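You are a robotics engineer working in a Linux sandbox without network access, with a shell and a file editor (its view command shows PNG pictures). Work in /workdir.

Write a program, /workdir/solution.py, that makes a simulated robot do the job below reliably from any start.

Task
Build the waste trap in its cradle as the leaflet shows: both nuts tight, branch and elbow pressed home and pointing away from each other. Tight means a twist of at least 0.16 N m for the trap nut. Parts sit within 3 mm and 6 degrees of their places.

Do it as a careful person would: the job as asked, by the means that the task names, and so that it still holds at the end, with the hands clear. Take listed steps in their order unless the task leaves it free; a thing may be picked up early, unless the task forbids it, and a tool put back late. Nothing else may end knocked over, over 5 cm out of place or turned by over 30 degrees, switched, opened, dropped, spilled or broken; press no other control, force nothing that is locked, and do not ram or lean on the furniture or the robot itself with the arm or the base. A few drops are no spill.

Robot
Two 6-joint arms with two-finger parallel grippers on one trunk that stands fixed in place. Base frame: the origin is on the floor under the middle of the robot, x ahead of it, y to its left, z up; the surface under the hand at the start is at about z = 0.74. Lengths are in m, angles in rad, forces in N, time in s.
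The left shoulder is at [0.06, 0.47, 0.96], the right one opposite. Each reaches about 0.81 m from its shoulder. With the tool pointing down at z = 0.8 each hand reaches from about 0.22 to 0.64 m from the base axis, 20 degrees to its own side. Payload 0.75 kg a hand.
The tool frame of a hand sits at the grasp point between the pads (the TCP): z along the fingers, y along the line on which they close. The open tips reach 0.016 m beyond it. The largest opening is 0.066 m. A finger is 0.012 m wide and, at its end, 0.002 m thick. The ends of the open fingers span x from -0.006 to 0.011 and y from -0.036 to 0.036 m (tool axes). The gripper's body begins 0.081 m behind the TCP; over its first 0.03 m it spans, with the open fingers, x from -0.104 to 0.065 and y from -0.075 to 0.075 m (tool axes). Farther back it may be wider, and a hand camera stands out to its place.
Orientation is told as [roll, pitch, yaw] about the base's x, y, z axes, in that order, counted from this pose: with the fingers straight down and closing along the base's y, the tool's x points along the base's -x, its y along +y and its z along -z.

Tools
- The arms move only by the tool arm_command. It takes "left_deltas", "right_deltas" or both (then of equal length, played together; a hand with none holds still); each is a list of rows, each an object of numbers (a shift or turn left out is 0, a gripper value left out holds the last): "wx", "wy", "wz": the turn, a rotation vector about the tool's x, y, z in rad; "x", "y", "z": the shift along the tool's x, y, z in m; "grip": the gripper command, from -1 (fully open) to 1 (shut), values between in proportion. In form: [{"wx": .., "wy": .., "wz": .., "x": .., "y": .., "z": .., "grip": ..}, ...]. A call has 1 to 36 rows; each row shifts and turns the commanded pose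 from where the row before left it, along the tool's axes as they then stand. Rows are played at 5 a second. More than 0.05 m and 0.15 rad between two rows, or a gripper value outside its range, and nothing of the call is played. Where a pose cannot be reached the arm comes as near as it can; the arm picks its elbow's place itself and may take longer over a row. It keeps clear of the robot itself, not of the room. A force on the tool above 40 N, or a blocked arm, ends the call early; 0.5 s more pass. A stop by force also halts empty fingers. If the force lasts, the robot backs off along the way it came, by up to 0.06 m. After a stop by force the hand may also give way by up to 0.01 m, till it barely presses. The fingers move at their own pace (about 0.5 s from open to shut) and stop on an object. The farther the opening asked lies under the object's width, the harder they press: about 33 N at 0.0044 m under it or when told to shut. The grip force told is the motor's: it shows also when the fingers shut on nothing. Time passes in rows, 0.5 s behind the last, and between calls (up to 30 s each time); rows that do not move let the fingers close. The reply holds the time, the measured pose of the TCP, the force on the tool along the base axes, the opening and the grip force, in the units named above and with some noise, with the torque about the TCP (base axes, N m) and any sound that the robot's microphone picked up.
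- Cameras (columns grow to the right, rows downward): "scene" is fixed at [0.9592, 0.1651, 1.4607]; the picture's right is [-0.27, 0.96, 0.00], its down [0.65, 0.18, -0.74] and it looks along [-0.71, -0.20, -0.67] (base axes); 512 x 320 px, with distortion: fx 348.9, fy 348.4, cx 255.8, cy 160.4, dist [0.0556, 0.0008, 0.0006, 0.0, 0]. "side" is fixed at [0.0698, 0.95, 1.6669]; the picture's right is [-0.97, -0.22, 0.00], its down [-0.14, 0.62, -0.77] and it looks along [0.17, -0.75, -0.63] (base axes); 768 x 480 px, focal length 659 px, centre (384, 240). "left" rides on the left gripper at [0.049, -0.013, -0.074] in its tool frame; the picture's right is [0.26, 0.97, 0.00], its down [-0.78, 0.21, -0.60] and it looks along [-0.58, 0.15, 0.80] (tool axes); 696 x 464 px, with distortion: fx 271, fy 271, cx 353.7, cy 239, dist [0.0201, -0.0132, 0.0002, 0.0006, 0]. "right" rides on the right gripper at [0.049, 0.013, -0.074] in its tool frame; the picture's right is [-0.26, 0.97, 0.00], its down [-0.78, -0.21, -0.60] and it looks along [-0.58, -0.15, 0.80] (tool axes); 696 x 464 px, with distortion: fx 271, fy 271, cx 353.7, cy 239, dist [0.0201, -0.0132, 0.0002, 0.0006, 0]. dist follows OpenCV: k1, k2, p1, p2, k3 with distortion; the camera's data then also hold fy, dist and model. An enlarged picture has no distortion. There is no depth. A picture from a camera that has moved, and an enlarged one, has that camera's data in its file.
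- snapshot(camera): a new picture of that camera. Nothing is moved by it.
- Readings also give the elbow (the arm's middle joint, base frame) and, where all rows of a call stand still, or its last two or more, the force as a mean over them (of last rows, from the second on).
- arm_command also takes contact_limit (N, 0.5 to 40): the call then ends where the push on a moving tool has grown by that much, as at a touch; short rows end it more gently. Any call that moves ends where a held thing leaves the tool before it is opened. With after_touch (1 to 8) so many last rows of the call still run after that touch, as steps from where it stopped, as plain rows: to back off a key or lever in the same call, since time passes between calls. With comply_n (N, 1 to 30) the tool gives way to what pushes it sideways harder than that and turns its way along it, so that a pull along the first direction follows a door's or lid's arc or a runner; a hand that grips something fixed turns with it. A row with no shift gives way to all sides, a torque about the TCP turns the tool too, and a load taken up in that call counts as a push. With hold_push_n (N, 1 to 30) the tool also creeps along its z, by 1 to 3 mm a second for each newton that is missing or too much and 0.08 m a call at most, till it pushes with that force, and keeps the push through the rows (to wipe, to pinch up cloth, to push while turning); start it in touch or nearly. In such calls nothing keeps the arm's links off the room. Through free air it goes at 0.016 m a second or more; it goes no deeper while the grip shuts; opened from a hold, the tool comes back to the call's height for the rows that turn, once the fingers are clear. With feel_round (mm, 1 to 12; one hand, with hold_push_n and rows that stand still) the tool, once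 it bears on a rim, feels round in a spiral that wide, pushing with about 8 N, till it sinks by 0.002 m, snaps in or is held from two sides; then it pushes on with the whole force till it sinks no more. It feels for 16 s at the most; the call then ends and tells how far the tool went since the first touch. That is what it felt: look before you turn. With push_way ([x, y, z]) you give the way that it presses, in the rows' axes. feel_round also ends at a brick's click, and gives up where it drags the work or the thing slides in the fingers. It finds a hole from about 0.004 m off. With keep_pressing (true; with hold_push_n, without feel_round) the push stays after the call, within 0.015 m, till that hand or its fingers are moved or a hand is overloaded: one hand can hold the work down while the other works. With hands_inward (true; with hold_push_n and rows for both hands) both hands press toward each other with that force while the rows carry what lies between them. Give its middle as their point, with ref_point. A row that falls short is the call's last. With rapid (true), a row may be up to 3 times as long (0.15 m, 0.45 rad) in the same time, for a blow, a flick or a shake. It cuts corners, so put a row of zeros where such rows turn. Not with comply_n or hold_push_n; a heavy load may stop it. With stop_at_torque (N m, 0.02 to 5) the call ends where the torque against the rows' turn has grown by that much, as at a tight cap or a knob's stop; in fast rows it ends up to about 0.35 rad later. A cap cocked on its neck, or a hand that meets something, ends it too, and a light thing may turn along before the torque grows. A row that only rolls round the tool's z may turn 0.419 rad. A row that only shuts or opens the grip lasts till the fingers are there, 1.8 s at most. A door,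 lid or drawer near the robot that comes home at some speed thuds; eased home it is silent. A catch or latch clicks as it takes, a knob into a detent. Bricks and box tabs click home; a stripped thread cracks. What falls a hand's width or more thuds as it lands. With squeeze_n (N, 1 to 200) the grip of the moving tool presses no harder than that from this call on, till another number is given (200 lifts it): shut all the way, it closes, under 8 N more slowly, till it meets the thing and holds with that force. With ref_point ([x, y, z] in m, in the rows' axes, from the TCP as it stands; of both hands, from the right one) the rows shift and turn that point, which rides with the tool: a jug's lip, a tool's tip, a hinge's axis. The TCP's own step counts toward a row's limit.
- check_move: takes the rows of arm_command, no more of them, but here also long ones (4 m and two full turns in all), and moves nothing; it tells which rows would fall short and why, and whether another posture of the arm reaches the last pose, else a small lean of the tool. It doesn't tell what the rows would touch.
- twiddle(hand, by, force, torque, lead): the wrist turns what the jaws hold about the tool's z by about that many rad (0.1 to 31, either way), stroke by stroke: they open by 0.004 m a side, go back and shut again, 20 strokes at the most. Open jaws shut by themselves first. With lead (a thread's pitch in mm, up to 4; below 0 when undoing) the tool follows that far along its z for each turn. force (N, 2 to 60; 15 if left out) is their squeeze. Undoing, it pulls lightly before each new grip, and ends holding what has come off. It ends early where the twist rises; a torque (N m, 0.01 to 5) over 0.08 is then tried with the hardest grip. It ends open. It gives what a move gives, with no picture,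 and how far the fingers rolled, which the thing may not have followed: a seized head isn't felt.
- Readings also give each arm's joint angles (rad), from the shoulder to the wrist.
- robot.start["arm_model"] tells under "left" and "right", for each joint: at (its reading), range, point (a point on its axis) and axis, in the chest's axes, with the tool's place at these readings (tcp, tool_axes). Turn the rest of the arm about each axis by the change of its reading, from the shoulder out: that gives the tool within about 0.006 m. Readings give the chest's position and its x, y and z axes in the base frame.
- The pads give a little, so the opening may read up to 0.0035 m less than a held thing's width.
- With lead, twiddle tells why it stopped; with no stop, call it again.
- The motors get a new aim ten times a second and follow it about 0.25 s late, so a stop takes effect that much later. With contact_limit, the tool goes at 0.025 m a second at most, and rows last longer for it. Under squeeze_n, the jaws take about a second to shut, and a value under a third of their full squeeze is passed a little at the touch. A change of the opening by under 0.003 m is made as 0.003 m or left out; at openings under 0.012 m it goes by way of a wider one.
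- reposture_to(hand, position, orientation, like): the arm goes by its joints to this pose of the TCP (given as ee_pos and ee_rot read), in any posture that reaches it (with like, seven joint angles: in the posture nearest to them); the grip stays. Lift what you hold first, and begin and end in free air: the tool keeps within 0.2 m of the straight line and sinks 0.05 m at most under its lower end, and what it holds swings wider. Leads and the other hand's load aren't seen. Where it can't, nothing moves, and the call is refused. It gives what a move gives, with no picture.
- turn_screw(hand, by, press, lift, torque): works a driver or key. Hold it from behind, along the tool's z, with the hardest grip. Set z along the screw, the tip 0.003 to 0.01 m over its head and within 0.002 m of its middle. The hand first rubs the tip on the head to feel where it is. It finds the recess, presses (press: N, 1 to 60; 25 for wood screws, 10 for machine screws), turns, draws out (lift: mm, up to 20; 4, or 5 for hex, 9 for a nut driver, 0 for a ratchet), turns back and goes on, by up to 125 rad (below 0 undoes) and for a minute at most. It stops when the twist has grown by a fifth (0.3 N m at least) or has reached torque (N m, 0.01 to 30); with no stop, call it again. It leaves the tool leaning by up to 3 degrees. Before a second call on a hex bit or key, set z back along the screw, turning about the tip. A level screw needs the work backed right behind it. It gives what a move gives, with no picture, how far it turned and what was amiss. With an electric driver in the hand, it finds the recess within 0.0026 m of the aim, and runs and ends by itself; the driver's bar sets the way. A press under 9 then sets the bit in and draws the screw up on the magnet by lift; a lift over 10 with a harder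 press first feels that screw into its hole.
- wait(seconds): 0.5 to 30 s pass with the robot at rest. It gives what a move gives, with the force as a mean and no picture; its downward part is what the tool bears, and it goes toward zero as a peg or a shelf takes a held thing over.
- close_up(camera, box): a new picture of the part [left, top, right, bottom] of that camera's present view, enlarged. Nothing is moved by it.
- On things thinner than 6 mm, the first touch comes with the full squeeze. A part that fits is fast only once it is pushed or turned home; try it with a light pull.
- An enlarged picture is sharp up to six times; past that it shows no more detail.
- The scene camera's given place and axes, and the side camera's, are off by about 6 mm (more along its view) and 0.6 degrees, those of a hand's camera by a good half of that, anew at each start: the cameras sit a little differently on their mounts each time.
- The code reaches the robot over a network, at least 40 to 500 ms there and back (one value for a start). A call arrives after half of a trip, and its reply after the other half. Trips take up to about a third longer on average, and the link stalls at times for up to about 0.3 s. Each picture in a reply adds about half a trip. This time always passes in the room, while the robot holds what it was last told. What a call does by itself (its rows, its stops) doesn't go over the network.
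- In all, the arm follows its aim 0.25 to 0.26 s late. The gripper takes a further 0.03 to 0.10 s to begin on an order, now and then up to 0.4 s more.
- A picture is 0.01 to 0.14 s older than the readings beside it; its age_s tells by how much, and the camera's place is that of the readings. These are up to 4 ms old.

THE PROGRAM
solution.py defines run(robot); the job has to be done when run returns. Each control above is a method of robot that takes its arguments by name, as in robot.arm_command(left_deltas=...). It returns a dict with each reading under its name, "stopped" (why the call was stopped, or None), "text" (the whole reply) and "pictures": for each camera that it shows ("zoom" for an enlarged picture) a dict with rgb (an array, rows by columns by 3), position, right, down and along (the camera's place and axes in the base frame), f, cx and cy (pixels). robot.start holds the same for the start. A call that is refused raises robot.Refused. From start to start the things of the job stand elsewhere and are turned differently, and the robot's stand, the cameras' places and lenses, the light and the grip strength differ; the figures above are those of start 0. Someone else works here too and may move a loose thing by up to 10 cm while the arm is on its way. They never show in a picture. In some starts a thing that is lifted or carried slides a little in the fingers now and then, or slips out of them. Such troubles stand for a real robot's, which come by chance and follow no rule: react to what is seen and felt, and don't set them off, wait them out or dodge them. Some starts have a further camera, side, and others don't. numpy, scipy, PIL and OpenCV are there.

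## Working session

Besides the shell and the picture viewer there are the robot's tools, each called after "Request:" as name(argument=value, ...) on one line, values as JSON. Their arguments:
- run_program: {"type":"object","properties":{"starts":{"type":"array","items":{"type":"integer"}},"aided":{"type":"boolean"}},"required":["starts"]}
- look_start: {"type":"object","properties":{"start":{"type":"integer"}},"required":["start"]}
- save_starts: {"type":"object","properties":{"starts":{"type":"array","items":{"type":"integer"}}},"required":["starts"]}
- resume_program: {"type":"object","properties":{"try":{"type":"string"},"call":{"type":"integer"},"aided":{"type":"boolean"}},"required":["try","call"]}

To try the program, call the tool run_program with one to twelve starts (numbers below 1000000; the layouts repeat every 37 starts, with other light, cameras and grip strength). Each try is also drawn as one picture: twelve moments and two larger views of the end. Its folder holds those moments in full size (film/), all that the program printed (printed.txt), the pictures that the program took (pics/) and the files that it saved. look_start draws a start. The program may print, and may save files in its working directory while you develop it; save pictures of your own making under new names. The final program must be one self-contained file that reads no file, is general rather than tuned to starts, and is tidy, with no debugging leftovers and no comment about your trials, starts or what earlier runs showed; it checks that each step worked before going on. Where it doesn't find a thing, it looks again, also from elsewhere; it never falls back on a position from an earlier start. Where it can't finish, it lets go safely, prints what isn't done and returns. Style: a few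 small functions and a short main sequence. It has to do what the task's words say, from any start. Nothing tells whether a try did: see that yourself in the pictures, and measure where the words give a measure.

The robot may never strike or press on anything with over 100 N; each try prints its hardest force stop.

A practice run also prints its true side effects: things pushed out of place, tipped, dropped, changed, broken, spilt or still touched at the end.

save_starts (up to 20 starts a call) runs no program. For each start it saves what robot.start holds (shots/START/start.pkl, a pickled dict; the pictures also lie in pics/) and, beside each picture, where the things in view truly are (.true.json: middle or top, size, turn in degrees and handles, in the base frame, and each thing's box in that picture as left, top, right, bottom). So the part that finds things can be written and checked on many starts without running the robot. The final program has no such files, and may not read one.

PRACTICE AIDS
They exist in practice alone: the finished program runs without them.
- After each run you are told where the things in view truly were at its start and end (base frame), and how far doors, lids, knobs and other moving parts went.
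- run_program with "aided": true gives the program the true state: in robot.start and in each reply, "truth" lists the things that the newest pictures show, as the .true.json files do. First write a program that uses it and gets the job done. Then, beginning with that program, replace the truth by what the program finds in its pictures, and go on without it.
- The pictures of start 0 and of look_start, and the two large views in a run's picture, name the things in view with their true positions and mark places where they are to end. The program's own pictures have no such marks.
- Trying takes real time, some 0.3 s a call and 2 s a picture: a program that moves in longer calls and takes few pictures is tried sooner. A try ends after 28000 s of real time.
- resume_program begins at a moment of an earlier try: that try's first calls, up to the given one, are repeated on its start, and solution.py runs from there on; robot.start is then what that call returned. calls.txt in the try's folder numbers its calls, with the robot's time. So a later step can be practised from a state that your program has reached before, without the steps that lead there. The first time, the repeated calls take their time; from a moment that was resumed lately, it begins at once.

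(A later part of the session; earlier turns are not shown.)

```bash
cd /workdir && cat src/20_vision* src/30_kinematics*
```

```text
# ---------------------------------------------------------------- fitting shapes to pictures

def blueness(rgb):
    _, g, b = cv2.split(cv2.GaussianBlur(np.float32(rgb), (0, 0), 1.2))
    return np.log((b + 3) / (g + 3))


class View:
    """A picture without distortion, taken from the camera pose `at`; `tint` is the board's blueness."""

    def __init__(self, picture, at, blind=(), tint=-1):
        self.rgb, self.at, self.eye, self.tint = picture["rgb"], at, at[:3, 3], tint
        self.f, self.centre = picture["f"], np.array([picture["cx"], picture["cy"]]) - .5
        self.free = np.ones(self.rgb.shape[:2], np.uint8)
        for points in blind:
            cv2.fillConvexPoly(self.free, cv2.convexHull(np.int32(self.project(points).clip(-2e4, 2e4))), 0)
        self.free[:4] = self.free[-4:] = self.free[:, :4] = self.free[:, -4:] = 0

    def contrast(self):
        """Squared relative gradient with its angle doubled, so that both signs of an edge agree."""
        r, g, b = cv2.split(cv2.GaussianBlur(np.float32(self.rgb), (0, 0), 1.2))
        layers = np.dstack([(r + g + b) / 3, 1.2 * (b - g), 1.2 * (g - r)])
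        light = cv2.GaussianBlur(cv2.dilate(layers[..., 0], np.ones((11, 11))), (0, 0), 2) + 10
        slope = (cv2.Sobel(layers, -1, 1, 0) + 1j * cv2.Sobel(layers, -1, 0, 1)) / 8
        doubled = (slope * slope).sum(2) / light ** 2
        return cv2.GaussianBlur(np.float32(np.dstack([doubled.real, doubled.imag])), (0, 0), .8)

    def paleness(self):
        """About 0 on the board, 0.8 on white and grey things, and well over 1 on blue ones."""
        return (1 - blueness(self.rgb) / self.tint) * self.free

    def pale(self):
        light = cv2.GaussianBlur(self.rgb.max(2), (0, 0), 1.2)
        return (self.paleness > .45) & (light > .27 * np.percentile(light, 90))

    def red(self):
        r, g, _ = cv2.split(cv2.GaussianBlur(np.float32(self.rgb), (0, 0), 1.2))
        return np.uint8((r - g) / (r + g + 12) > .36) & self.free

    @functools.lru_cache(4)
    def edges(self, red):
        """The contrast, or only that of red things."""
        return self.contrast * cv2.dilate(self.red, np.ones((7, 7)))[..., None] if red else self.contrast

    def project(self, points):
        local = apply(inv(self.at), points)
        return self.f * local[..., :2] / np.maximum(local[..., 2:], MM) + self.centre

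    def ray(self, pixels):
        flat = (np.asarray(pixels) - self.centre) / self.f
        return unit(np.concatenate([flat, np.ones_like(flat[..., :1])], -1) @ self.at[:3, :3].T)

    def ground(self, pixels, height):
        """Where the rays through pixels come down to a height."""
        ray = self.ray(pixels)
        return self.eye + ray * ((height - self.eye[2]) / np.minimum(ray[..., 2], -.01))[..., None]

    def cover(self, thing, margin=0):
        """The pixels that a thing takes up."""
        mask, scale = np.zeros_like(self.free), self.scale(thing.middle)
        if scale < self.f / .02:
            for pixel in np.int32(self.project(thing.skin).clip(-999, 2e3)).tolist():
                cv2.circle(mask, pixel, int((2.5 * MM + margin) * scale + .5), 1, -1)
        return mask

    def scale(self, point):
        """Pixels per metre at a point."""
        return self.f / max(apply(inv(self.at), point)[2], MM)

    def sample(self, image, points):
        u, v = np.moveaxis(np.int32(self.project(points).clip(0, np.subtract(image.shape[1::-1], 1)) + .5), -1, 0)
        return image[v, u]

    def visible(self, thing, others=()):
        """Edge points and tangents of a thing, in its own frame, that nothing hides."""
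        edges = thing.shape.edges(apply(inv(thing.at), self.eye))
        edges = edges[self.sample(self.free, apply(thing.at, edges[:, :3])) > 0]
        for other in others:
            lifted = apply(inv(other.at) @ thing.at, edges[:, :3] + 1.1 * MM * edges[:, 6:])
            edges = edges[~other.shape.hides(lifted, apply(inv(other.at), self.eye))]
        return edges[:, :3], edges[:, 3:6]

    def nearest_edges(self, thing, points, tangents, width):
        """Normals in the picture, pixels along them to the nearest edge, and the trust in each."""
        pixels = self.project(apply(thing.at, points))
        normal = unit(self.project(apply(thing.at, points + 1e-4 * tangents)) - pixels)[:, ::-1] * [1, -1]
        steps = np.linspace(-3 * width, 3 * width, max(13, int(6 * width) | 1))
        probes = np.float32(pixels[:, None] + steps[:, None] * normal[:, None])
        doubled = cv2.remap(self.edges(thing.shape is WASHER), probes[..., 0], probes[..., 1], cv2.INTER_LINEAR)
        nu, nv = normal[:, :1], normal[:, 1:]
        strength = np.sqrt(np.maximum(doubled[..., 0] * (nu * nu - nv * nv) + doubled[..., 1] * 2 * nu * nv, 0))
        a, b, c = strength[:, :-2], strength[:, 1:-1], strength[:, 2:]
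        peak = (b >= a) & (b > c)
        offset = peak * (steps[1:-1] + (steps[1] - steps[0]) * .5 * (a - c) / np.minimum(a - 2 * b + c, -1e-9))
        trust = peak * b * b / (b * b + .012 ** 2) * np.exp(-.5 * (offset / width) ** 2)
        best = np.arange(len(points)), trust.argmax(1)
        return normal, offset[best], trust[best]

    def fit(self, thing, others=(), widths=(2.5, 1.6, 1, .6, .4), freedom=(.02, .3)):
        """The thing moved onto the picture's edges, and the share of its edges that were found."""
        shape, T = thing.shape, thing.at
        stiffness = np.diag(np.repeat(freedom, 3) ** -2.)
        for width in np.maximum(np.multiply(widths, MM * self.scale(thing.middle)), 1.2):
            local, tangents = self.visible(Thing(shape, T), others)
            if len(local) < 25:
                return thing, 0.
            for _ in range(3):
                points, middle = apply(T, local), apply(T, shape.middle)
                normal, offset, trust = self.nearest_edges(Thing(shape, T), local, tangents, width)
                seen = apply(inv(self.at), points)
                slope = np.c_[normal, -(normal * seen[:, :2]).sum(1) / seen[:, 2]] * self.f / seen[:, 2:]
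                slope = slope @ self.at[:3, :3].T
                J = np.c_[slope, np.cross(points - middle, slope)]
                weighted = J.T * trust / (2 * width) ** 2
                back = np.r_[thing.middle - middle, rotvec(thing.at @ inv(T))]
                step = np.linalg.solve(weighted @ J + stiffness, weighted @ offset + stiffness @ back)
                T = shift(step[:3]) @ about(middle, spin(step[3:])) @ T
        cells = self.project(points) // (2 * MM * self.scale(middle)) @ [1, 1000]
        _, cell, crowd = np.unique(cells, return_inverse=True, return_counts=True)
        return Thing(shape, T), np.average(trust, weights=1 / crowd[cell])

    def slide(self, thing, span, others=(), spins=(0,)):
        """For turns of the thing about the line of sight: its best place within span, with a score."""
        cell = 1.5 * MM * self.scale(thing.middle)
        field = self.coarse(round(cell, 1), thing.shape is WASHER)
        local, tangents = self.visible(thing, others)
        found, reach = [], int(span / (1.5 * MM))
        for angle in spins if len(local) >= 25 else ():
            T = about(thing.middle, turn(thing.middle - self.eye, angle)) @ thing.at
            pixels = self.project(apply(T, local))
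            tu, tv = (self.project(apply(T, local + 1e-4 * tangents)) - pixels).T
            weight = np.hypot(tu, tv) / np.hypot(tu, tv).max()
            cells = np.int32(((pixels + .5) / round(cell, 1)).clip(-30, np.subtract(field.shape[1::-1], 211))) + 120
            low, high = cells.min(0), cells.max(0) + 1
            kernel = np.zeros((*(high - low)[::-1], 2), np.float32)
            doubled = -weight * np.exp(2j * np.arctan2(tv, tu))
            np.add.at(kernel, tuple((cells - low).T[::-1]), np.c_[doubled.real, doubled.imag])
            window = field[low[1] - reach:high[1] + reach, low[0] - reach:high[0] + reach]
            _, score, _, place = cv2.minMaxLoc(cv2.matchTemplate(window, kernel, cv2.TM_CCORR))
            moved = shift(self.at[:3, :2] @ np.subtract(place, reach) * 1.5 * MM) @ T
            found.append((Thing(thing.shape, moved), score / weight.sum() ** .7))
        return found

    @functools.lru_cache(8)
    def coarse(self, cell, red):
        """Edge directions in cells of so many pixels, with a wide empty border."""
        size = norm(self.edges(red), axis=2, keepdims=True)
        field = cv2.GaussianBlur(self.edges(red) / (size + .015 ** 2) * self.free[..., None], (0, 0), cell)
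        return np.pad(cv2.resize(field, None, fx=1 / cell, fy=1 / cell), ((120, 120), (120, 120), (0, 0)))

    def track(self, thing, others=(), span=.03):
        """Like fit, for a thing whose place is known only within span."""
        best = self.fit(thing, others)
        for depth in (0, -.5, .5) if best[1] < .8 else ():
            moved = Thing(thing.shape, shift(depth * span * unit(thing.middle - self.eye)) @ thing.at)
            for guess, _ in best_of(self.slide(moved, span, others, (0, -.07, .07)), 1):
                best = max(best, self.refine(guess, others), key=lambda result: result[1] - .03 * (result is not best))
        return best

    def refine(self, thing, others=()):
        """Like fit, from a rougher guess."""
        return self.fit(self.fit(thing, others, (4, 2.5, 1.6))[0], others)

    def orient(self, thing, others=()):
        """Like fit, but also finds where a branch has its spigot, and which end of an elbow is the socket."""
        if thing.shape is BRANCH:
            barrel = self.fit(Thing(BARREL, thing.at), others)[0]
            poses, bare = barrel.at @ turn(Z, np.arange(0, 360, 2) * DEG), ~self.pale & (self.cover(barrel) == 0)
            merits = [self.backing(Thing(SPIGOT, at), [barrel, *others], bare) for at in poses]
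            merits[0] += 4
            return self.fit(Thing(BRANCH, poses[np.argmax(merits)]), others)
        result = self.fit(thing, others)
        if thing.shape is ELBOW:
            swapped = self.refine(Thing(ELBOW, result[0].at @ ENDS_SWAPPED), others)
            return swapped if swapped[1] > result[1] + .015 else result
        return result

    def backing(self, thing, others, bare):
        """How much speaks for a thing at its very pose: edges found, less those missed or on bare board."""
        points, tangents = self.visible(thing, others)
        if not len(points):
            return 0
        trust = self.nearest_edges(thing, points, tangents, max(MM * self.scale(thing.middle), 1.2))[2]
        inside = apply(thing.at, (points + thing.shape.middle) / 2)
        return (trust - .35 - .5 * self.sample(bare, inside)).sum()

    def share(self, thing, others=()):
        """How much of a thing nothing hides."""
        return len(self.visible(thing, others)[0]) / len(thing.shape.edges(apply(inv(thing.at), self.eye)))


def best_of(results, count):
    return sorted(results, key=lambda result: -result[1])[:count]


# ---------------------------------------------------------------- kinematics

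TOOL_DOWN = pose(np.diag([-1., 1., -1.]))
FLANGE = pose(np.c_[-Z, Y, X])
MOVING = [0, 1, 3, 4, 5, 6]


class Kinematics:
    """Joint angles are: swing, shoulder and elbow pitch, forearm roll, wrist pitch, tool roll."""

    def __init__(self, model, chest):
        point = np.array(model["point"])[MOVING] + chest
        tool = pose(Rotation.from_matrix(np.transpose(model["tool_axes"])).as_matrix(), np.add(model["tcp"], chest))
        self.shoulder = point[1]
        self.upper, self.fore, self.hand = norm(np.diff([*point[[1, 2, 4]], tool[:3, 3]], axis=0), axis=1)
        q = self.solve(tool)[0]
        self.sign = np.sign((self.jacobian(q)[3:].T * np.array(model["axis"])[MOVING]).sum(1))
        self.zero = np.array(model["at"])[MOVING] - self.sign * q
        self.limits = np.sort((np.array(model["range"])[MOVING].T - self.zero) * self.sign, axis=0)

    def links(self, q):
        """Frames of the six joints and of the tool."""
        frames, T = [], shift(self.shoulder)
        for i, (axis, length) in enumerate(zip((Z, Y, Y, X, Y, X), (0, self.upper, self.fore, 0, 0, self.hand))):
            frames.append(T @ turn(axis, q[..., i]))
            T = frames[-1] @ shift(X * length)
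        return frames + [T @ FLANGE]

    def tool(self, q):
        return self.links(q)[-1]

    def jacobian(self, q):
        *frames, tool = self.links(q)
        axes = np.array([T[:3, k] for T, k in zip(frames, (2, 1, 1, 0, 1, 0))])
        return np.c_[np.cross(axes, tool[:3, 3] - np.array(frames)[:, :3, 3]), axes].T

    def solve(self, T, wrist=1):
        """Joint angles for tool poses, with the wrist bent down (1) or up (-1), and the reach to spare."""
        w = T[..., :3, 3] - self.hand * T[..., :3, 2] - self.shoulder
        d = norm(w, axis=-1)
        elbow = np.arccos(np.clip((d * d - self.upper ** 2 - self.fore ** 2) / (2 * self.upper * self.fore), -1, 1))
        lift = np.arctan2(self.fore * np.sin(elbow), self.upper + self.fore * np.cos(elbow))
        heading, pitch = np.arctan2(w[..., 1], w[..., 0]), -np.arcsin(w[..., 2] / d) - lift
        W = inv(turn(Z, heading) @ turn(Y, pitch + elbow)) @ T @ inv(FLANGE)
        q = [heading, pitch, elbow, np.arctan2(wrist * W[..., 1, 0], -wrist * W[..., 2, 0]),
             wrist * np.arccos(np.clip(W[..., 0, 0], -1, 1)), np.arctan2(wrist * W[..., 0, 1], wrist * W[..., 0, 2])]
        return np.stack(q, -1), self.upper + self.fore - d

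    def ease(self, T, wrist=1):
        """How freely the arm reaches tool poses: 0 at its limits, 1 and more with room to spare."""
        q, spare = self.solve(T, wrist)
        room = np.minimum(q - self.limits[0], self.limits[1] - q)
        return np.min([spare / .025, room[..., 1] / .1, room[..., 2:].min(-1) / .25, (wrist * q[..., 4] - .2) / .25], axis=0)
```

```bash
cd /workdir && cat src/40_arm* src/50_bench*
```

```text
# ---------------------------------------------------------------- one arm

TICK = 1.6e-3
OPEN = .066
STIFFNESS = np.array([43, 265, 227, 10.4, 37, 10.4])
LEAD = np.array([[2, -4, 3, 2, 2, 3], [-2, -40, -9, -2, -6, -3]]) * 1e-3
LEAD_SPREAD = np.array([3, 18, 6, 4, 5, 6]) * 1e-3
FINGER = np.array([(16, 0, 8.5, 2), (-6, -4, 13.5, 9.5), (-48, -24, 26, 22), (-81, -24, 26, 22)]) * MM
HOUSING = [((-35, -75, -135), (35, 75, -81)), ((-108, -25, -150), (-35, 25, -85)),
           ((33, -33, -100), (66, 33, -60)), ((-40, -40, -260), (40, 40, -135))]


def finger_points(gap, heights, spread=0):
    """Points along the edges of both fingers, in the tool frame."""
    low, high, thick = (np.interp(heights, FINGER[::-1, 0], column[::-1]) for column in FINGER.T[1:])
    points = np.vstack([np.c_[x, gap / 2 + y, heights] for x in (low - spread, (low + high) / 2, high + spread)
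                        for y in (0 * thick - spread, thick + spread)])
    return np.array([points, points * [1, -1, 1]])


def box_points(low, high, step=20):
    grid = np.stack(np.meshgrid(*[np.linspace(a, b, (b - a) // step + 2) for a, b in zip(low, high)]), -1)
    return grid[((grid == low) | (grid == high)).any(-1)] * MM


def hand_points(gap):
    fingers = finger_points(gap, np.array([16, 8, 0, -10, -22, -35, -48, -64]) * MM)
    return np.vstack([*fingers, *(box_points(*box) for box in HOUSING)])


class Arm:
    """Moves an arm exactly in spite of its soft joints, and takes pictures with its camera."""

    def __init__(self, robot, name):
        self.robot, self.name = robot, name
        self.kin = Kinematics(robot.start["arm_model"][name], robot.start["chest position"])
        self.note(robot.start)
        picture = robot.start["pictures"][name]
        axes = np.transpose([picture[key] for key in ("right", "down", "along")])
        self.mount = inv(self.kin.tool(self.q)) @ pose(Rotation.from_matrix(axes).as_matrix(), picture["position"])
        self.lens = {key: picture[key] for key in ("f", "cx", "cy", "rgb")}
        self.tint = np.percentile(blueness(picture["rgb"])[picture["rgb"][..., 1] > 50], 20)
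        self.lead, self.bias = LEAD.copy(), np.zeros(6)
        self.aim, self.nudged, self.load = self.q, None, None

    def note(self, reply):
        self.q = (np.array(reply[self.name + "_joint angles"])[MOVING] - self.kin.zero) * self.kin.sign
        self.gap = reply[self.name + "_finger_gap"]
        self.reply = reply

    @property
    def wrist(self):
        return 1 if self.q[4] >= 0 else -1

    @property
    def tool(self):
        return self.kin.tool(self.q + self.bias)

    def joints(self, T, wrist=None):
        return self.kin.solve(T, wrist or self.wrist)[0] - self.bias

    def jump(self, q, splits=3):
        """Goes to joint angles by the joints, in shorter hops if need be."""
        T, like = self.kin.tool(q), np.insert(q * self.kin.sign + self.kin.zero, 2, 0)
        angles = Rotation.from_matrix((T @ TOOL_DOWN)[:3, :3]).as_euler("xyz")
        try:
            self.note(self.robot.reposture_to(hand=self.name, position=T[:3, 3].tolist(), orientation=angles.tolist(),
                                              like=like.tolist()))
        except self.robot.Refused as refusal:
            log('REFUSED', refusal, T[:3, 3], q)
            if not splits:
                raise Trouble(f"the {self.name} arm can't go there: {refusal}")
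            self.jump((self.q + q) / 2, splits - 1)
            return self.jump(q, splits - 1)
        self.aim = q
        if self.reply["stopped"]:
            self.aim = self.q
            raise Trouble(self.reply["stopped"])

    def play(self, aims, **options):
        """Commands a series of joint angles. Tells whether all of them were played."""
        steps = []
        for a, b in zip([self.aim, *aims], aims):
            step = inv(self.kin.tool(a)) @ self.kin.tool(b)
            count = int(max(norm(step[:3, 3]) / .04, norm(rotvec(step)) / .13)) + 1
            steps += list(np.linspace(a, b, count + 1)[1:])
        for first in range(0, len(steps), 36):
            poses = self.kin.tool(np.array([self.aim, *steps[first:first + 36]]))
            rows = [dict(zip(("x", "y", "z", "wx", "wy", "wz"), map(float, [*T[:3, 3], *rotvec(T)])))
                    for T in inv(poses[:-1]) @ poses[1:]]
            self.note(self.robot.arm_command(**{self.name + "_deltas": rows}, **options))
            self.aim = steps[first + len(rows) - 1]
            if self.reply["stopped"] or "out of reach" in self.reply["text"]:
                log('STOP', self.reply['stopped'], [l for l in self.reply['text'].split('\n') if not l.startswith(('left_', 'right_', 'chest', 't:'))])
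                self.jump(self.q, 0)
                return False
        return True

    def glide(self, path, free=True, **options):
        """Follows joint angles, leading each joint by what friction holds back. Free moves tell how much."""
        before = last = self.q
        lead, way, aims = self.aim - self.q, np.zeros(6, int), []
        for q in path:
            moves = np.abs(q - last) > .6 * TICK
            way, last = np.where(moves, np.sign(q - last), way), np.where(moves, q, last)
            lead = np.where(way > 0, self.lead[0], np.where(way < 0, self.lead[1], lead))
            aims.append(last + lead)
        done = self.play(aims + aims[-1:], **options)
        if done and free:
            lead, ways = self.aim - self.q, np.array([way > 0, way < 0])
            slid = (self.q - before) * way > 5 * TICK
            self.lead += .7 * (lead - self.lead) * (ways & (slid | ((lead - self.lead) * way > 0)))
            self.lead = np.clip(self.lead, LEAD - LEAD_SPREAD, LEAD + LEAD_SPREAD)
        return done

    def line(self, T, pace=.012):
        """Joint angles along the straight way to a tool pose."""
        start = self.tool
        way, twist = T[:3, 3] - start[:3, 3], rotvec(T @ inv(start))
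        count = int(max(norm(way), .15 * norm(twist)) / pace) + 1
        parts = np.arange(1, count + 1) / count
        turned = turn(twist, parts * norm(twist))[:, :3, :3] @ start[:3, :3]
        return self.joints(pose(turned, start[:3, 3] + parts[:, None] * way))

    def nudge(self, T, point):
        """A small move toward a pose, exact for a point on the load. The sticky shoulder stays still."""
        change, J = T @ inv(self.tool), self.kin.jacobian(self.q + self.bias)
        J[:3] += np.cross(J[3:].T, point - self.tool[:3, 3]).T
        weights = np.array([1, 1, .6, .04, .04, .04])
        miss = np.r_[apply(change, point) - point, rotvec(change)]
        aim = self.aim + np.linalg.lstsq(weights[:, None] * J * [1, 0, 1, 1, 1, 1], weights * miss)[0]
        if self.aim is not self.nudged:
            aim[1] = self.q[1] + self.lead[:, 1].mean()
        self.play([aim, aim])
        self.nudged = self.aim

    def grip(self, gap, **options):
        rows = [{"grip": float(np.clip(1 - 2 * gap / OPEN, -1, 1))}, {}]
        self.note(self.robot.arm_command(**{self.name + "_deltas": rows}, **options))

    def look(self, points=None, margin=.02, box=None):
        """An enlarged picture that shows the points, or else the box or the camera's whole view."""
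        whole = np.array(self.lens["rgb"].shape[1::-1], float)
        if points is not None:
            lens = View(self.lens, self.tool @ self.mount)
            pixels, border = lens.project(points).clip(0, whole), margin * lens.scale(np.mean(points, 0))
            size = whole * np.clip(((np.ptp(pixels, axis=0) + 2 * border) / whole).max(), 1 / 6, 1)
            corner = np.clip((pixels.min(0) + pixels.max(0) - size) / 2, 0, whole - size)
            box = (*corner, *(corner + size))
        picture = self.robot.close_up(camera=self.name, box=[int(v) for v in box or (0, 0, *whole)])["pictures"]["zoom"]
        return View(picture, self.tool @ self.mount, self.blind_spots(self.tool, self.gap), self.tint)

    @staticmethod
    def blind_spots(tool, gap):
        return [apply(tool, finger) for finger in finger_points(gap, [.017, -.006, -.048], 1.2 * MM)]

    def find_fingers(self, views):
        """Corrects the camera's place on the hand from the dark fingers in pictures of equal frame."""
        bright = np.max([cv2.GaussianBlur(view.rgb.max(2), (0, 0), 1) for view in views], axis=0)
        dark = bright < .42 * np.percentile(bright, 75)
        depth = ndimage.distance_transform_edt(~dark) - ndimage.distance_transform_edt(dark)
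        depth = ndimage.gaussian_filter(depth - .5 * np.sign(depth), 1)
        lines = finger_points(self.gap, np.linspace(.0154, -.006, 8)).reshape(2, 6, 8, 3)
        edges = np.vstack([*lines[:, 0], *lines[:, 5], *lines[:, [2, 2, 2], 0]])
        view = views[0]

        def misfit(offset):
            pixels = view.project(apply(view.at @ inv(self.mount), edges - offset * MM))
            return np.r_[ndimage.map_coordinates(depth, pixels.T[::-1], order=1, mode="nearest"), offset / 4]

        fits = [least_squares(misfit, guess, loss="soft_l1") for guess in 4 * np.r_[np.eye(3), -np.eye(3)]]
        best = min(fits, key=lambda fit: fit.cost)
        self.mount = shift(best.x * MM) @ self.mount
        log('fingers', best.x, best.cost)


# ---------------------------------------------------------------- the bench and moves across it

TABLE, BOARD, RIM = .74, .758, .863
PLATFORM = ((-1, -1, 0), (.17, 1, .833))
FIXTURES = np.array([[(-210, -350, -130), (130, 350, -105)], [(-41, -82, -130), (41, 82, -38)]]
                    + [[(-118, y - 32, -130), (-102, y + 32, -95)] for y in (-150, 150)]
                    + [[(35, y - 15, -130), (65, y + 15, -95)] for y in (-260, -170, 170, 260)]) * MM
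PARTS = [LONG_PIPE, SHORT_PIPE, WASHER, WASHER, NUT, NUT, BRANCH, ELBOW]


class Bench:
    """What is known of the work: the bend in its cradle, the loose parts and those built in."""

    def __init__(self, robot):
        self.arms = [Arm(robot, name) for name in ("left", "right")]
        self.bend, self.loose, self.built = Thing(BEND, shift([.47, 0, RIM])), [], []

    def things(self, *but):
        return [thing for thing in (self.bend, *self.loose, *self.built) if thing not in but]

    def missing(self):
        known = [thing.shape for thing in self.things()]
        return [shape for shape in dict.fromkeys(PARTS) if known.count(shape) < PARTS.count(shape)]

    def around(self, thing, *but):
        """The things that may hide a thing."""
        return [other for other in self.things(thing, *but) if norm(other.middle - thing.middle) < .16]

    def distance(self, points, skip=()):
        """From points to the nearest thing or fixture."""
        local = apply(inv(self.bend.at), points)
        leaflet = np.maximum(.9 * (.19 - local[..., 0] + .5 * (points[..., 2] - TABLE)),
                             np.maximum(np.abs(local[..., 1]) - .3, points[..., 2] - 1.005))
        d = np.min([points[..., 2] - TABLE, box_distance(points, *PLATFORM), leaflet], axis=0)
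        low = points[..., 2] < RIM
        d[low] = np.min([d[low]] + [box_distance(local[low], *box) for box in FIXTURES], axis=0)
        for thing in self.things(*skip):
            near = ((points - thing.middle) ** 2).sum(-1) < (thing.shape.radius + .04) ** 2
            d[near] = np.minimum(d[near], thing.distance(points[near]))
        return d

    def clearance(self, tools, points, skip=(), slack=0):
        """For tool poses: how far the points that ride on it stay from everything, less some slack for its body."""
        chunks, slack = np.array_split(tools, len(tools) // 400 + 1), slack * (-points[:, 2] / .06).clip(0, 1)
        return np.concatenate([(self.distance(apply(chunk, points), skip) - slack).min(-1) for chunk in chunks])

    def shaded(self, eyes, target, skip=()):
        """For camera places: whether things stand in the way to a point."""
        way = eyes - target
        points = target + unit(way)[:, None] * np.arange(.045, .16, .01)[:, None].clip(0, norm(way, axis=1)[:, None, None])
        return self.distance(points, skip).min(1) < .012

    def travel(self, arm, q):
        """Takes an arm to joint angles on a clear way, after parking the other one."""
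        for other in self.arms:
            if other is not arm and not is_parked(other):
                self.steer(other, parking(other))
        self.steer(arm, q)

    def steer(self, arm, q):
        points = np.vstack([hand_points(arm.gap), *([arm.load.skin] if arm.load else [])])
        routes = []
        for height in (0, .92, .97, 1.02, 1.07, 1.12, 1.17):
            corners = np.array([arm.q, *raised(arm, arm.q, height), *raised(arm, q, height)[::-1], q])
            path = np.concatenate([np.linspace(a, b, int(np.abs(b - a).max() / .04) + 2)
                                   for a, b in zip(corners, corners[1:])])
            tools = arm.kin.tool(path + arm.bias)
            room = self.clearance(tools, points)
            away = norm(tools[:, None, :3, 3] - tools[[0, -1], :3, 3], axis=-1)
            wanted = np.minimum((np.minimum(room[[0, -1]], .01) - .003 + .4 * away).min(1), .035)
            routes.append(((room - wanted).min(), corners))
            if routes[-1][0] >= 0:
                break
        for corner in max(routes, key=lambda route: route[0])[1][1:]:
            arm.jump(corner)

    def nearest_arm(self, point):
        return min(self.arms, key=lambda arm: norm(arm.kin.shoulder - point))

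    def viewpoint(self, arm, target, distance, tilt=10, swivel=0, roll=0):
        """Joint angles, near the wished tool angles, from which the camera sees a point past the fingers."""
        tilts, swivels, ranges = (a.ravel() for a in np.meshgrid(np.arange(-20, 61, 10), np.arange(-60, 61, 20),
                                                                 distance + np.arange(5) * .03))
        way = target - arm.kin.shoulder
        tools = turn(Z, np.arctan2(way[1], way[0]) + swivels * DEG) @ leaning(tilts * DEG) @ turn(Z, roll * DEG)
        sight = arm.mount[:3, 3] + ranges[:, None] * (arm.mount[:3, :3] @ unit([0, -.35, 1]))
        tools[:, :3, 3] = target - (tools[:, :3, :3] @ sight[..., None])[..., 0]
        fault = np.abs(tilts - tilt) / 10 + np.abs(swivels - swivel) / 20 + (ranges - distance) / .03
        fault += 100 * np.maximum(.8 - arm.kin.ease(tools), 0)
        fault += 6 * self.shaded(apply(tools, arm.mount[:3, 3]), target)
        fault += 2000 * np.maximum(.03 - self.clearance(tools, hand_points(OPEN)), 0)
        return arm.joints(tools[fault.argmin()], 1)


def leaning(tilt):
    """The tool pointing down and, by the tilt, ahead."""
    return turn(Y, -tilt) @ TOOL_DOWN


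def parking(arm):
    return arm.joints(shift(arm.kin.shoulder + [.27, 0, .12]) @ TOOL_DOWN, 1)


def is_parked(arm):
    return np.abs(arm.aim - parking(arm)).max() < .1


def raised(arm, q, height):
    """Joint angles on the way up to a height: straight up, and drawn in where the reach ends."""
    T, wrist = arm.kin.tool(q + arm.bias), 1 if q[4] >= 0 else -1
    rise = height - T[2, 3]
    if rise < .02:
        return []
    inward = unit((arm.kin.shoulder - T[:3, 3]) * [1, 1, 0])
    tools = shift(rise * Z + np.arange(0, .2, .01)[:, None] * inward) @ T
    above = arm.joints(tools[(arm.kin.solve(tools, wrist)[1] > .015).argmax()], wrist)
    return [np.clip(above, *(arm.kin.limits + [[.05], [-.05]]))]
```

```bash
cd /workdir && cat src/60_finding* src/70_planning*
```

```text
# ---------------------------------------------------------------- finding the parts

ANY_TURN = pose(Rotation.random(5000, random_state=0).as_matrix())
WIDE = (90, 0, 606, 344)
BEND_BELLY = box_points((-22, -60, -70), (22, 60, -38))


def resting(view, shape, point, turns):
    """Poses of a shape that rests on the board with its middle in line with a point."""
    heights = BOARD - .003 - ((shape.skin[::4] - shape.middle) @ turns[:, 2, :3].T).min(0)
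    return shift(view.ground(view.project(point), heights)) @ turns @ shift(-shape.middle)


def outline_guesses(view, shape, point, blob, count=40):
    """The resting poses whose outlines agree best with a blob."""
    poses = resting(view, shape, point, ANY_TURN if shape in (BRANCH, ELBOW) else ANY_TURN[:1500])
    facing = shift(view.eye) @ swing(Z, point - view.eye)
    cell = 4 * MM / norm(point - view.eye)
    local = apply(inv(facing) @ poses, shape.skin)
    u, v = np.moveaxis(np.int32(local[..., :2] / local[..., 2:] / cell + 18).clip(0, 35), -1, 0)
    outlines = np.zeros((len(poses), 36, 36), bool)
    outlines[np.arange(len(poses))[:, None], u, v] = True
    outlines = np.float32(ndimage.binary_closing(outlines, np.ones((1, 2, 2)))).reshape(len(poses), -1)
    moves, cells = np.mgrid[-4:5, -4:5].reshape(2, -1).T, np.mgrid[-17.5:18, -17.5:18].reshape(2, -1).T
    rays = np.insert((moves[:, None] + cells) * cell, 2, 1, axis=-1)
    seen = np.float32(view.sample(blob, apply(facing, rays)))
    shared = outlines @ seen.T
    overlap = shared / (outlines.sum(1)[:, None] + seen.sum(1) - shared)
    return [Thing(shape, shift(facing[:3, :2] @ moves[overlap[i].argmax()] * 4 * MM) @ poses[i])
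            for i in np.argsort(-overlap.max(1))[:count]]


def credit(view, thing, score, blob, known):
    """How well a fitted thing explains a blob; nothing if it does not rest on the bench."""
    lowest = thing.skin[:, 2].min()
    covered = (view.cover(thing) & blob).sum() / max(blob.sum(), 1)
    rests = TABLE - .012 < lowest < BOARD + .022
    return score * min(covered / .85, 1) * min(view.share(thing, known) / .7, 1) * rests


def identify(view, point, shapes, known):
    """Which of the shapes makes the blob at a point, and how it lies."""
    found = blobs(view, known, WASHER in shapes)
    if not found:
        return None
    point, blob = min(found, key=lambda blob: norm(blob[0] - point))
    results = []
    for lying in (False, True):
        for shape in shapes:
            if lying:
                guesses = best_of([result for guess in outline_guesses(view, shape, point, blob)
                                   for result in view.slide(guess, .006, known, (-.12, 0, .12))], 8)
            else:
                upright = resting(view, shape, point, np.eye(4)[None])[0]
                guesses = view.slide(Thing(shape, upright), .06, known)
                guesses += [result for guess, _ in guesses for result in view.slide(guess, .02, known)]
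            for guess, _ in guesses:
                thing, score = view.refine(guess, known)
                results.append((thing, credit(view, thing, score, blob, known)))
        for thing, score in best_of(results, 1):
            log('identify', lying, point, [(NAMES[t.shape], round(c, 2)) for t, c in best_of(results, 4)])
            if score > (.47 if lying else .63):
                return view.roll(thing, known)[0] if thing.shape is BRANCH else thing
    return None


def blobs(view, known, red):
    """Pale or red patches over the table that nothing known explains: their places and pixels."""
    pixels = np.dstack(np.meshgrid(*map(np.arange, view.free.shape[::-1])))
    ground = view.ground(pixels, BOARD)
    ahead, across, _ = np.moveaxis(apply(inv(known[0].at), ground), -1, 0)
    area = ((ground - view.eye) @ view.at[:3, 2] / view.f) ** 2
    mask = view.red.copy() if red else np.uint8(view.paleness > .5)
    mask &= (view.ground(pixels, PLATFORM[1][2])[..., 0] > PLATFORM[1][0] + .008) & (np.abs(across) < .5) & (ahead > -.3)
    labels = cv2.connectedComponents(mask)[1]
    beyond, cut = (np.bincount(labels.ravel(), weights.ravel())[labels] for weights in (
        area * (ahead > .2), 1 - cv2.erode(view.free, np.ones((3, 3)))))
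    mask &= ~((beyond > np.where(cut > 0, 5e-4, 6e-3)) & (ahead > .14))
    cv2.fillConvexPoly(mask, cv2.convexHull(np.int32(view.project(apply(known[0].at, BEND_BELLY)).clip(-2e4, 2e4))), 0)
    for thing in known:
        mask &= 1 - view.cover(thing, 3 * MM)
    count, labels = cv2.connectedComponents(mask if red else cv2.morphologyEx(mask, cv2.MORPH_OPEN, np.ones((3, 3))))
    sizes = np.bincount(labels.ravel(), area.ravel(), count)
    return [(view.ground(pixels[labels == i].mean(0), BOARD + .025), np.uint8(labels == i))
            for i in 1 + np.argsort(-sizes[1:]) if sizes[i] > 1.5e-4]


def relook(bench, arm, thing, span=.03):
    """Corrects a thing's pose from a new picture. Tells whether it is there, or None if it is hidden."""
    view, others = arm.look(thing.skin, span * .7 + .006), bench.around(thing)
    if view.share(thing, others) < .3:
        return None
    seen, score = view.track(thing, others, span)
    if thing.shape is BRANCH:
        seen, score = view.roll(seen, others)
    there = is_real(view, seen, score)
    log('relook', NAMES[thing.shape], there, '%.2f' % score, (seen.middle - thing.middle) * 1e3, seen.middle * 1e3); draw(view, [seen], 'relook')
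    if there:
        thing.at = steadied(seen, thing.at)
    return there


def steadied(thing, before):
    """A fitted pose, set upright if it nearly is, and without a turn that leaves the shape the same."""
    axis = thing.at[:3, 2]
    if thing.shape in (LONG_PIPE, SHORT_PIPE, WASHER) and axis @ [-.3, 0, 1] < 0:
        axis = -axis
    R = thing.at if thing.shape in (BRANCH, ELBOW) else before
    R = swing(R[:3, 2], Z if angle_between(axis, Z) < 4 * DEG else axis) @ pose(R[:3, :3])
    return shift(thing.middle) @ R @ shift(-thing.shape.middle)


def is_real(view, thing, score):
    """Whether a fit is good and has its shape's colour."""
    pixels = (view.cover(thing) & view.free) > 0
    coloured = view.red if thing.shape is WASHER else view.paleness > .35
    return bool(score > .45 and pixels.any() and coloured[pixels].mean() > .1)


def inspect(bench, spot, distance=.27, swivel=0, arm=None):
    """Looks at a spot, forgets the parts that have left it, and makes out those that are new there."""
    arm = arm or bench.nearest_arm(spot)
    arm.grip(OPEN)
    bench.travel(arm, bench.viewpoint(arm, spot, distance, 0, swivel))
    for thing in list(bench.loose):
        if norm(thing.middle - spot) < .1 and relook(bench, arm, thing) is False:
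            bench.loose.remove(thing)
    if not bench.missing():
        return
    view = arm.look(box=WIDE); draw(view, bench.things(), 'wide')
    for red in (True, False):
        for point, _ in blobs(view, bench.things(), red):
            shapes = [shape for shape in bench.missing() if (shape is WASHER) == red]
            if shapes and norm(point - spot) < .16:
                zoom = arm.look(point + .06 * np.r_[np.eye(3), -np.eye(3)], .015)
                thing = identify(zoom, point, shapes, bench.things()); draw(zoom, [thing] if thing else [], 'ident')
                if thing and all(other.distance(thing.skin).min() > -.002 or
                                 norm(other.middle - thing.middle) > .035 for other in bench.things()):
                    bench.loose.append(thing)


def survey(bench, start, enough=lambda: False):
    """Looks over the bench, outward from a point and then from other sides, till all parts are known."""
    spots = [apply(bench.bend.at, [x, y, -.085]) for x in (-.14, -.02, .1) for y in (-.3, -.1, .1, .3)]
    for swivel, distance in ((0, .3), (40, .24), (-40, .24)):
        if enough():
            return
        queue, spot = list(spots), start
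        while queue and bench.missing():
            spot = queue.pop(int(np.argmin([norm((other - spot) * [1, 2, 1]) for other in queue])))
            inspect(bench, spot, distance, swivel)


def locate(bench, shape, near, suits):
    """A loose part of a shape, freshly seen; of two, one that suits, or the nearer one to a point."""
    def loose():
        return [thing for thing in bench.loose if thing.shape is shape]

    for _ in range(3):
        survey(bench, near, loose)
        if not loose():
            break
        thing = min(loose(), key=lambda thing: norm(thing.middle - near) - suits(thing))
        inspect(bench, thing.middle, .2)
        if thing in bench.loose:
            return thing
        near = thing.middle
    raise Trouble("it is nowhere to be seen")


def find_bend(bench):
    """Finds the bend in wide pictures of the bench, roughly."""
    for y in (.07, -.07, .2, -.2):
        spot = np.array([.47, y, .82])
        arm = bench.nearest_arm(spot)
        bench.travel(arm, bench.viewpoint(arm, spot, .33))
        view = arm.look(box=WIDE)
        guesses = [result for x in np.arange(.34, .68, .08) for y in np.arange(-.28, .3, .08) for result in
                   view.slide(Thing(BEND, shift([x, y, RIM])), .045, spins=(-.3, -.15, 0, .15, .3))]
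        for guess, _ in best_of(guesses, 4):
            view = arm.look(guess.skin, .04)
            seen, score = view.track(guess)
            log('find bend', score, view.share(seen), seen.at[:3, 3]); draw(view, [seen], 'bend')
            if score > .62 and view.share(seen) > .7 and seen.at[2, 2] > .98 and abs(seen.at[2, 3] - RIM) < .03:
                bench.bend.at = shift([*seen.at[:2, 3], RIM]) @ turn(Z, np.arctan(seen.at[1, 0] / seen.at[0, 0]))
                return
    raise Trouble("the bend is nowhere to be seen")


def calibrate(bench):
    """Finds the offsets of the joints and the true place of the bend. Tells on which side its blue band is."""
    sights, blue = [], np.zeros(2)
    for arm in bench.arms:
        backdrops = []
        for distance, tilt, swivel, roll in ((.24, 0, 0, 0), (.17, 30, 40, 0), (.17, 10, 0, 90), (.17, 10, 0, -90),
                                             (.17, 30, -40, 0), (.15, 20, 0, 0)):
            bench.travel(arm, bench.viewpoint(arm, bench.bend.middle, distance, tilt, swivel, roll))
            if len(backdrops) < 2:
                backdrops.append(arm.look(box=(150, 140, 546, 404)))
                if len(backdrops) == 2:
                    arm.find_fingers(backdrops)
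            view = arm.look(bench.bend.skin, .03)
            seen, score = view.track(bench.bend, span=.04)
            log('bend', score, (seen.at[:3, 3] - bench.bend.at[:3, 3]) * 1e3)
            if score > .62:
                sights.append((arm, arm.q, inv(view.at) @ seen.at))
                adjust(bench, sights)
                for i, y in enumerate((.045, -.045)):
                    band = apply(seen.at, [0, y, -.025])
                    blue[i] += view.sample(view.paleness, band + .024 * unit((view.eye - band) * [1, 1, 0]))
    log('blue', blue)
    if len(sights) < 6:
        raise Trouble("the bend can't be seen well enough")
    return 1 if blue[0] > blue[1] else -1


def adjust(bench, sights):
    """Sets the joint offsets and the bend's pose that agree best with all sights of it."""
    def misfit(x):
        bias, bend = dict(zip(bench.arms, x[:12].reshape(2, 6))), shift(x[12:15]) @ turn(Z, x[15])
        errors = np.array([inv(bend) @ arm.kin.tool(q + bias[arm]) @ arm.mount @ seen for arm, q, seen in sights])
        return np.r_[errors[:, :3, 3].ravel() / MM, rotvec(errors).ravel() / (.5 * DEG),
                     x[:12] / np.tile([.015, .008, .012, .04, .025, .04], 2), (x[14] - RIM) / .002]

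    x = np.r_[np.zeros(12), bench.bend.at[:3, 3], 0]
    fit = least_squares(misfit, x, loss="soft_l1", x_scale=.01); x = fit.x
    if len(sights) > 10: log('calib', x * 1e3, np.sqrt(np.mean(fit.fun ** 2)))
    bench.arms[0].bias, bench.arms[1].bias = x[:12].reshape(2, 6)
    bench.bend.at = shift(x[12:15]) @ turn(Z, x[15])


# ---------------------------------------------------------------- choosing a grasp

# A part meets its base at the point `mouth` (in the base's frame) in the pose `rest`, and goes `depth` farther.
Seat = collections.namedtuple("Seat", "base mouth depth rest", defaults=[np.eye(4)])
Grasp = collections.namedtuple("Grasp", "arm at width wrist")

AROUND = turn(Z, np.arange(0, 360, 15) * DEG)
BACK = shift(-.045 * Z)
PAD, TIP = np.array([[3, 0, 5], [4, 0, 16]]) * MM
STATIONS = {  # round stretches that the pads can hold: middle, axis, diameter, turns about the axis
    LONG_PIPE: [((0, 0, 84), Z, 40, AROUND), ((0, 0, 62), Z, 40, AROUND)], SHORT_PIPE: [((0, 0, 53), Z, 40, AROUND)],
    WASHER: [], NUT: [((0, 0, 15), Z, 56, AROUND)],
    BRANCH: [((0, 0, 12), Z, 50, AROUND), ((0, 0, 32), Z, 46, AROUND), ((0, 0, 57), Z, 52, AROUND)],
    ELBOW: [((0, 0, 12), Z, 50, AROUND), ((35, 0, 46), X, 48, AROUND), ((8, 0, 38), Z, 45, AROUND[::12])]}
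WALLS = {WASHER: [(22.2, 3.2, 3.6)], NUT: [(24, 13, 7.2)]}  # walls to pinch: radius, the tips' height, thickness


def opening(width):
    return min(width + .016, OPEN)


def tips_at(point, tilts):
    """Leaning tool poses that have the fingertips' lowest corner at a point."""
    return shift(point) @ leaning(tilts) @ shift(-TIP - np.outer(np.tanh(4 * tilts), X) * 2.5 * MM)


@functools.cache
def grasps(shape):
    """For each width at which a part can be held: the tool poses for it, in the part's frame."""
    families = []
    for middle, axis, width, turns in STATIONS[shape]:
        tools = (shift(np.multiply(middle, MM)) @ swing(Z, axis) @ turns[:, None]
                 @ leaning(np.arange(-180, 180, 7.5) * DEG) @ shift(-PAD)).reshape(-1, 4, 4)
        tools = tools[shape.distance(apply(tools, hand_points((width + 2) * MM))).min(1) > 0]
        for back in (0, .012, .024, .036):
            tools = tools[shape.distance(apply(tools, hand_points(opening(width * MM)) - back * Z)).min(1) > .0025]
        families.append((width * MM, tools))
    for radius, height, thickness in np.multiply(WALLS.get(shape, []), MM):
        pinches = np.concatenate([tips_at([0, y, height], np.arange(-30, 46, 7.5) * DEG) for y in (radius, -radius)])
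        families.append((thickness, (AROUND[:, None] @ pinches).reshape(-1, 4, 4)))
    return families


def pitch(grasp):
    return np.arctan2(-grasp[..., 2, 0], -grasp[..., 2, 2])


def trouble_of(bench, arm, stages, gap, target, skip=(), wrists=(1, -1)):
    """For series of tool poses (stages x options): how awkward each is, and the wrist's better bend."""
    ease = np.array([arm.kin.ease(stages, wrist).min(0) for wrist in wrists])
    cost = np.where(ease.max(0) > .15, 3 * (1 - ease.max(0).clip(0, 1.2) / 1.2) ** 2, np.inf)
    for stage in stages[:2]:
        reached = np.isfinite(cost)
        if reached.any():
            room = bench.clearance(stage[reached], hand_points(gap), skip, slack=.008)
            cost[reached] += np.where(room > -.002, ((.012 - room).clip(0) / .009) ** 2, np.inf)
    reached = np.isfinite(cost)
    cameras = stages[0][reached] @ arm.mount
    _, down, along = apply(inv(cameras), target).T
    cost[reached] += 1.5 * bench.shaded(cameras[:, :3, 3], target, skip) + 8 * (-down / along - .45).clip(0, .5)
    return cost, np.array(wrists)[ease.argmax(0)]


def placing(bench, arm, grasp, width, seat, skip=()):
    """For grasps: how awkward the best way to the seat is, with the tool's pose at its mouth and the wrist's bend."""
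    mouth = apply(seat.base.at, seat.mouth)
    tools = (shift(mouth) @ AROUND[:, None] @ seat.rest @ grasp).reshape(-1, 4, 4)
    depth, skip = (0, (*skip, seat.base)) if width < .005 else (seat.depth, skip)
    deep = shift(-depth * Z) @ tools
    cost, wrist = trouble_of(bench, arm, np.array([deep, deep @ BACK, shift(.02 * Z) @ tools]), opening(width),
                             mouth - depth * Z, skip)
    cost = cost.reshape(len(AROUND), -1) + (seat.rest[0, 0] < 1) * .3 * (1 - AROUND[:, :1, 0])
    best = cost.argmin(0) * len(grasp) + np.arange(len(grasp))
    return cost.min(0), tools[best], wrist[best]


def plan(bench, thing, seat):
    """The arm and grasp that suit both the part where it lies and its seat, if there are any."""
    best, least = None, np.inf
    for arm, (width, poses) in itertools.product(bench.arms, grasps(thing.shape)):
        tools = thing.at @ poses
        cost, wrist = trouble_of(bench, arm, np.array([tools, tools @ BACK, shift(.03 * Z) @ tools]), opening(width),
                                 thing.middle, (thing,))
        cost += .5 * np.hypot(1, pitch(poses) / (20 * DEG) - .6) + .6 * (pitch(poses) < 0) + 3 * (width < .01)
        chosen = [i for i in np.argsort(cost)[:60] if cost[i] < least]
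        if chosen:
            cost = cost[chosen] + placing(bench, arm, poses[chosen], width, seat, (thing,))[0]
            if cost.min() < least:
                i, least = chosen[cost.argmin()], cost.min()
                best = Grasp(arm, poses[i], width, wrist[i])
    if best: log('plan', NAMES[thing.shape], best.arm.name, 'cost %.1f' % least, 'pitch %.0f' % (pitch(best.at) / DEG), 'lean %.0f' % (angle_between((thing.at @ best.at)[:3, 2], -Z) / DEG), apply(best.at, PAD) * 1e3, best.wrist)
    return best


def swing_plan(bench, thing, angle):
    """The grasp from above that turns an upright part farthest toward an angle, and how far."""
    best, most, angles = None, -np.inf, np.linspace(0, angle, int(abs(angle) / (20 * DEG)) + 2)
    for arm, (width, poses) in itertools.product(bench.arms, grasps(thing.shape)[:len(STATIONS[thing.shape])]):
        poses = poses[(pitch(poses) > -.1) & (poses[:, 2, 2] < -.6) & (np.abs(poses[:, 2, 1]) < .1)]
        tools = thing.at @ turn(Z, angles)[:, None] @ poses
        stages = np.array([tools, tools @ BACK]).reshape(2, -1, 4, 4)
        cost = trouble_of(bench, arm, stages, opening(width), thing.middle, (thing,), (1,))[0].reshape(len(angles), -1)
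        cost[1:][np.abs(np.diff(arm.joints(tools, 1), axis=0)).max(-1) > .9] = np.inf
        merit = (4 * np.sqrt(angles / angle)[:, None] - np.maximum.accumulate(cost) - pitch(poses)
                 - 60 * norm(apply(poses, PAD)[:, :2], axis=1))[1:]
        if merit.size and merit.max() > most:
            (step, i), most = np.unravel_index(merit.argmax(), merit.shape), merit.max()
            best = Grasp(arm, poses[i], width, 1), angles[step + 1]
    if not best:
        raise Trouble("no hand can turn it")
    log('swing', NAMES[thing.shape], best[0].arm.name, '%.0f of %.0f' % (best[1] / DEG, angle / DEG), 'pitch %.0f' % (pitch(best[0].at) / DEG), '%.1f' % most, apply(best[0].at, PAD) * 1e3)
    return best


def spare_seats(bench, thing):
    """Free places on the board for a part, upright or lying as it does; the handiest first."""
    spots = np.array([[x, y, BOARD - RIM] for x in np.arange(-.16, .09, .02) for y in np.arange(-.3, .31, .02)])
    places = apply(bench.bend.at, spots)
    room = bench.distance(places[:, None] + apply(AROUND[:, None], [[.025, 0, .007], [.05, 0, .007]]).reshape(-1, 3))
    spots = spots[np.argsort(norm(places[:, :2] - [.33, 0], axis=1) + (room.min(1) < .0065))]
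    lying = turn(Z, np.pi - np.arctan2(thing.at[1, 2], thing.at[0, 2])) @ pose(thing.at[:3, :3])
    lying = shift([*-apply(lying, thing.shape.middle)[:2], -apply(lying, thing.shape.skin)[:, 2].min()]) @ lying
    return [Seat(bench.bend, spot, 0, rest) for rest in (np.eye(4), lying) for spot in spots[:24:4]]
```

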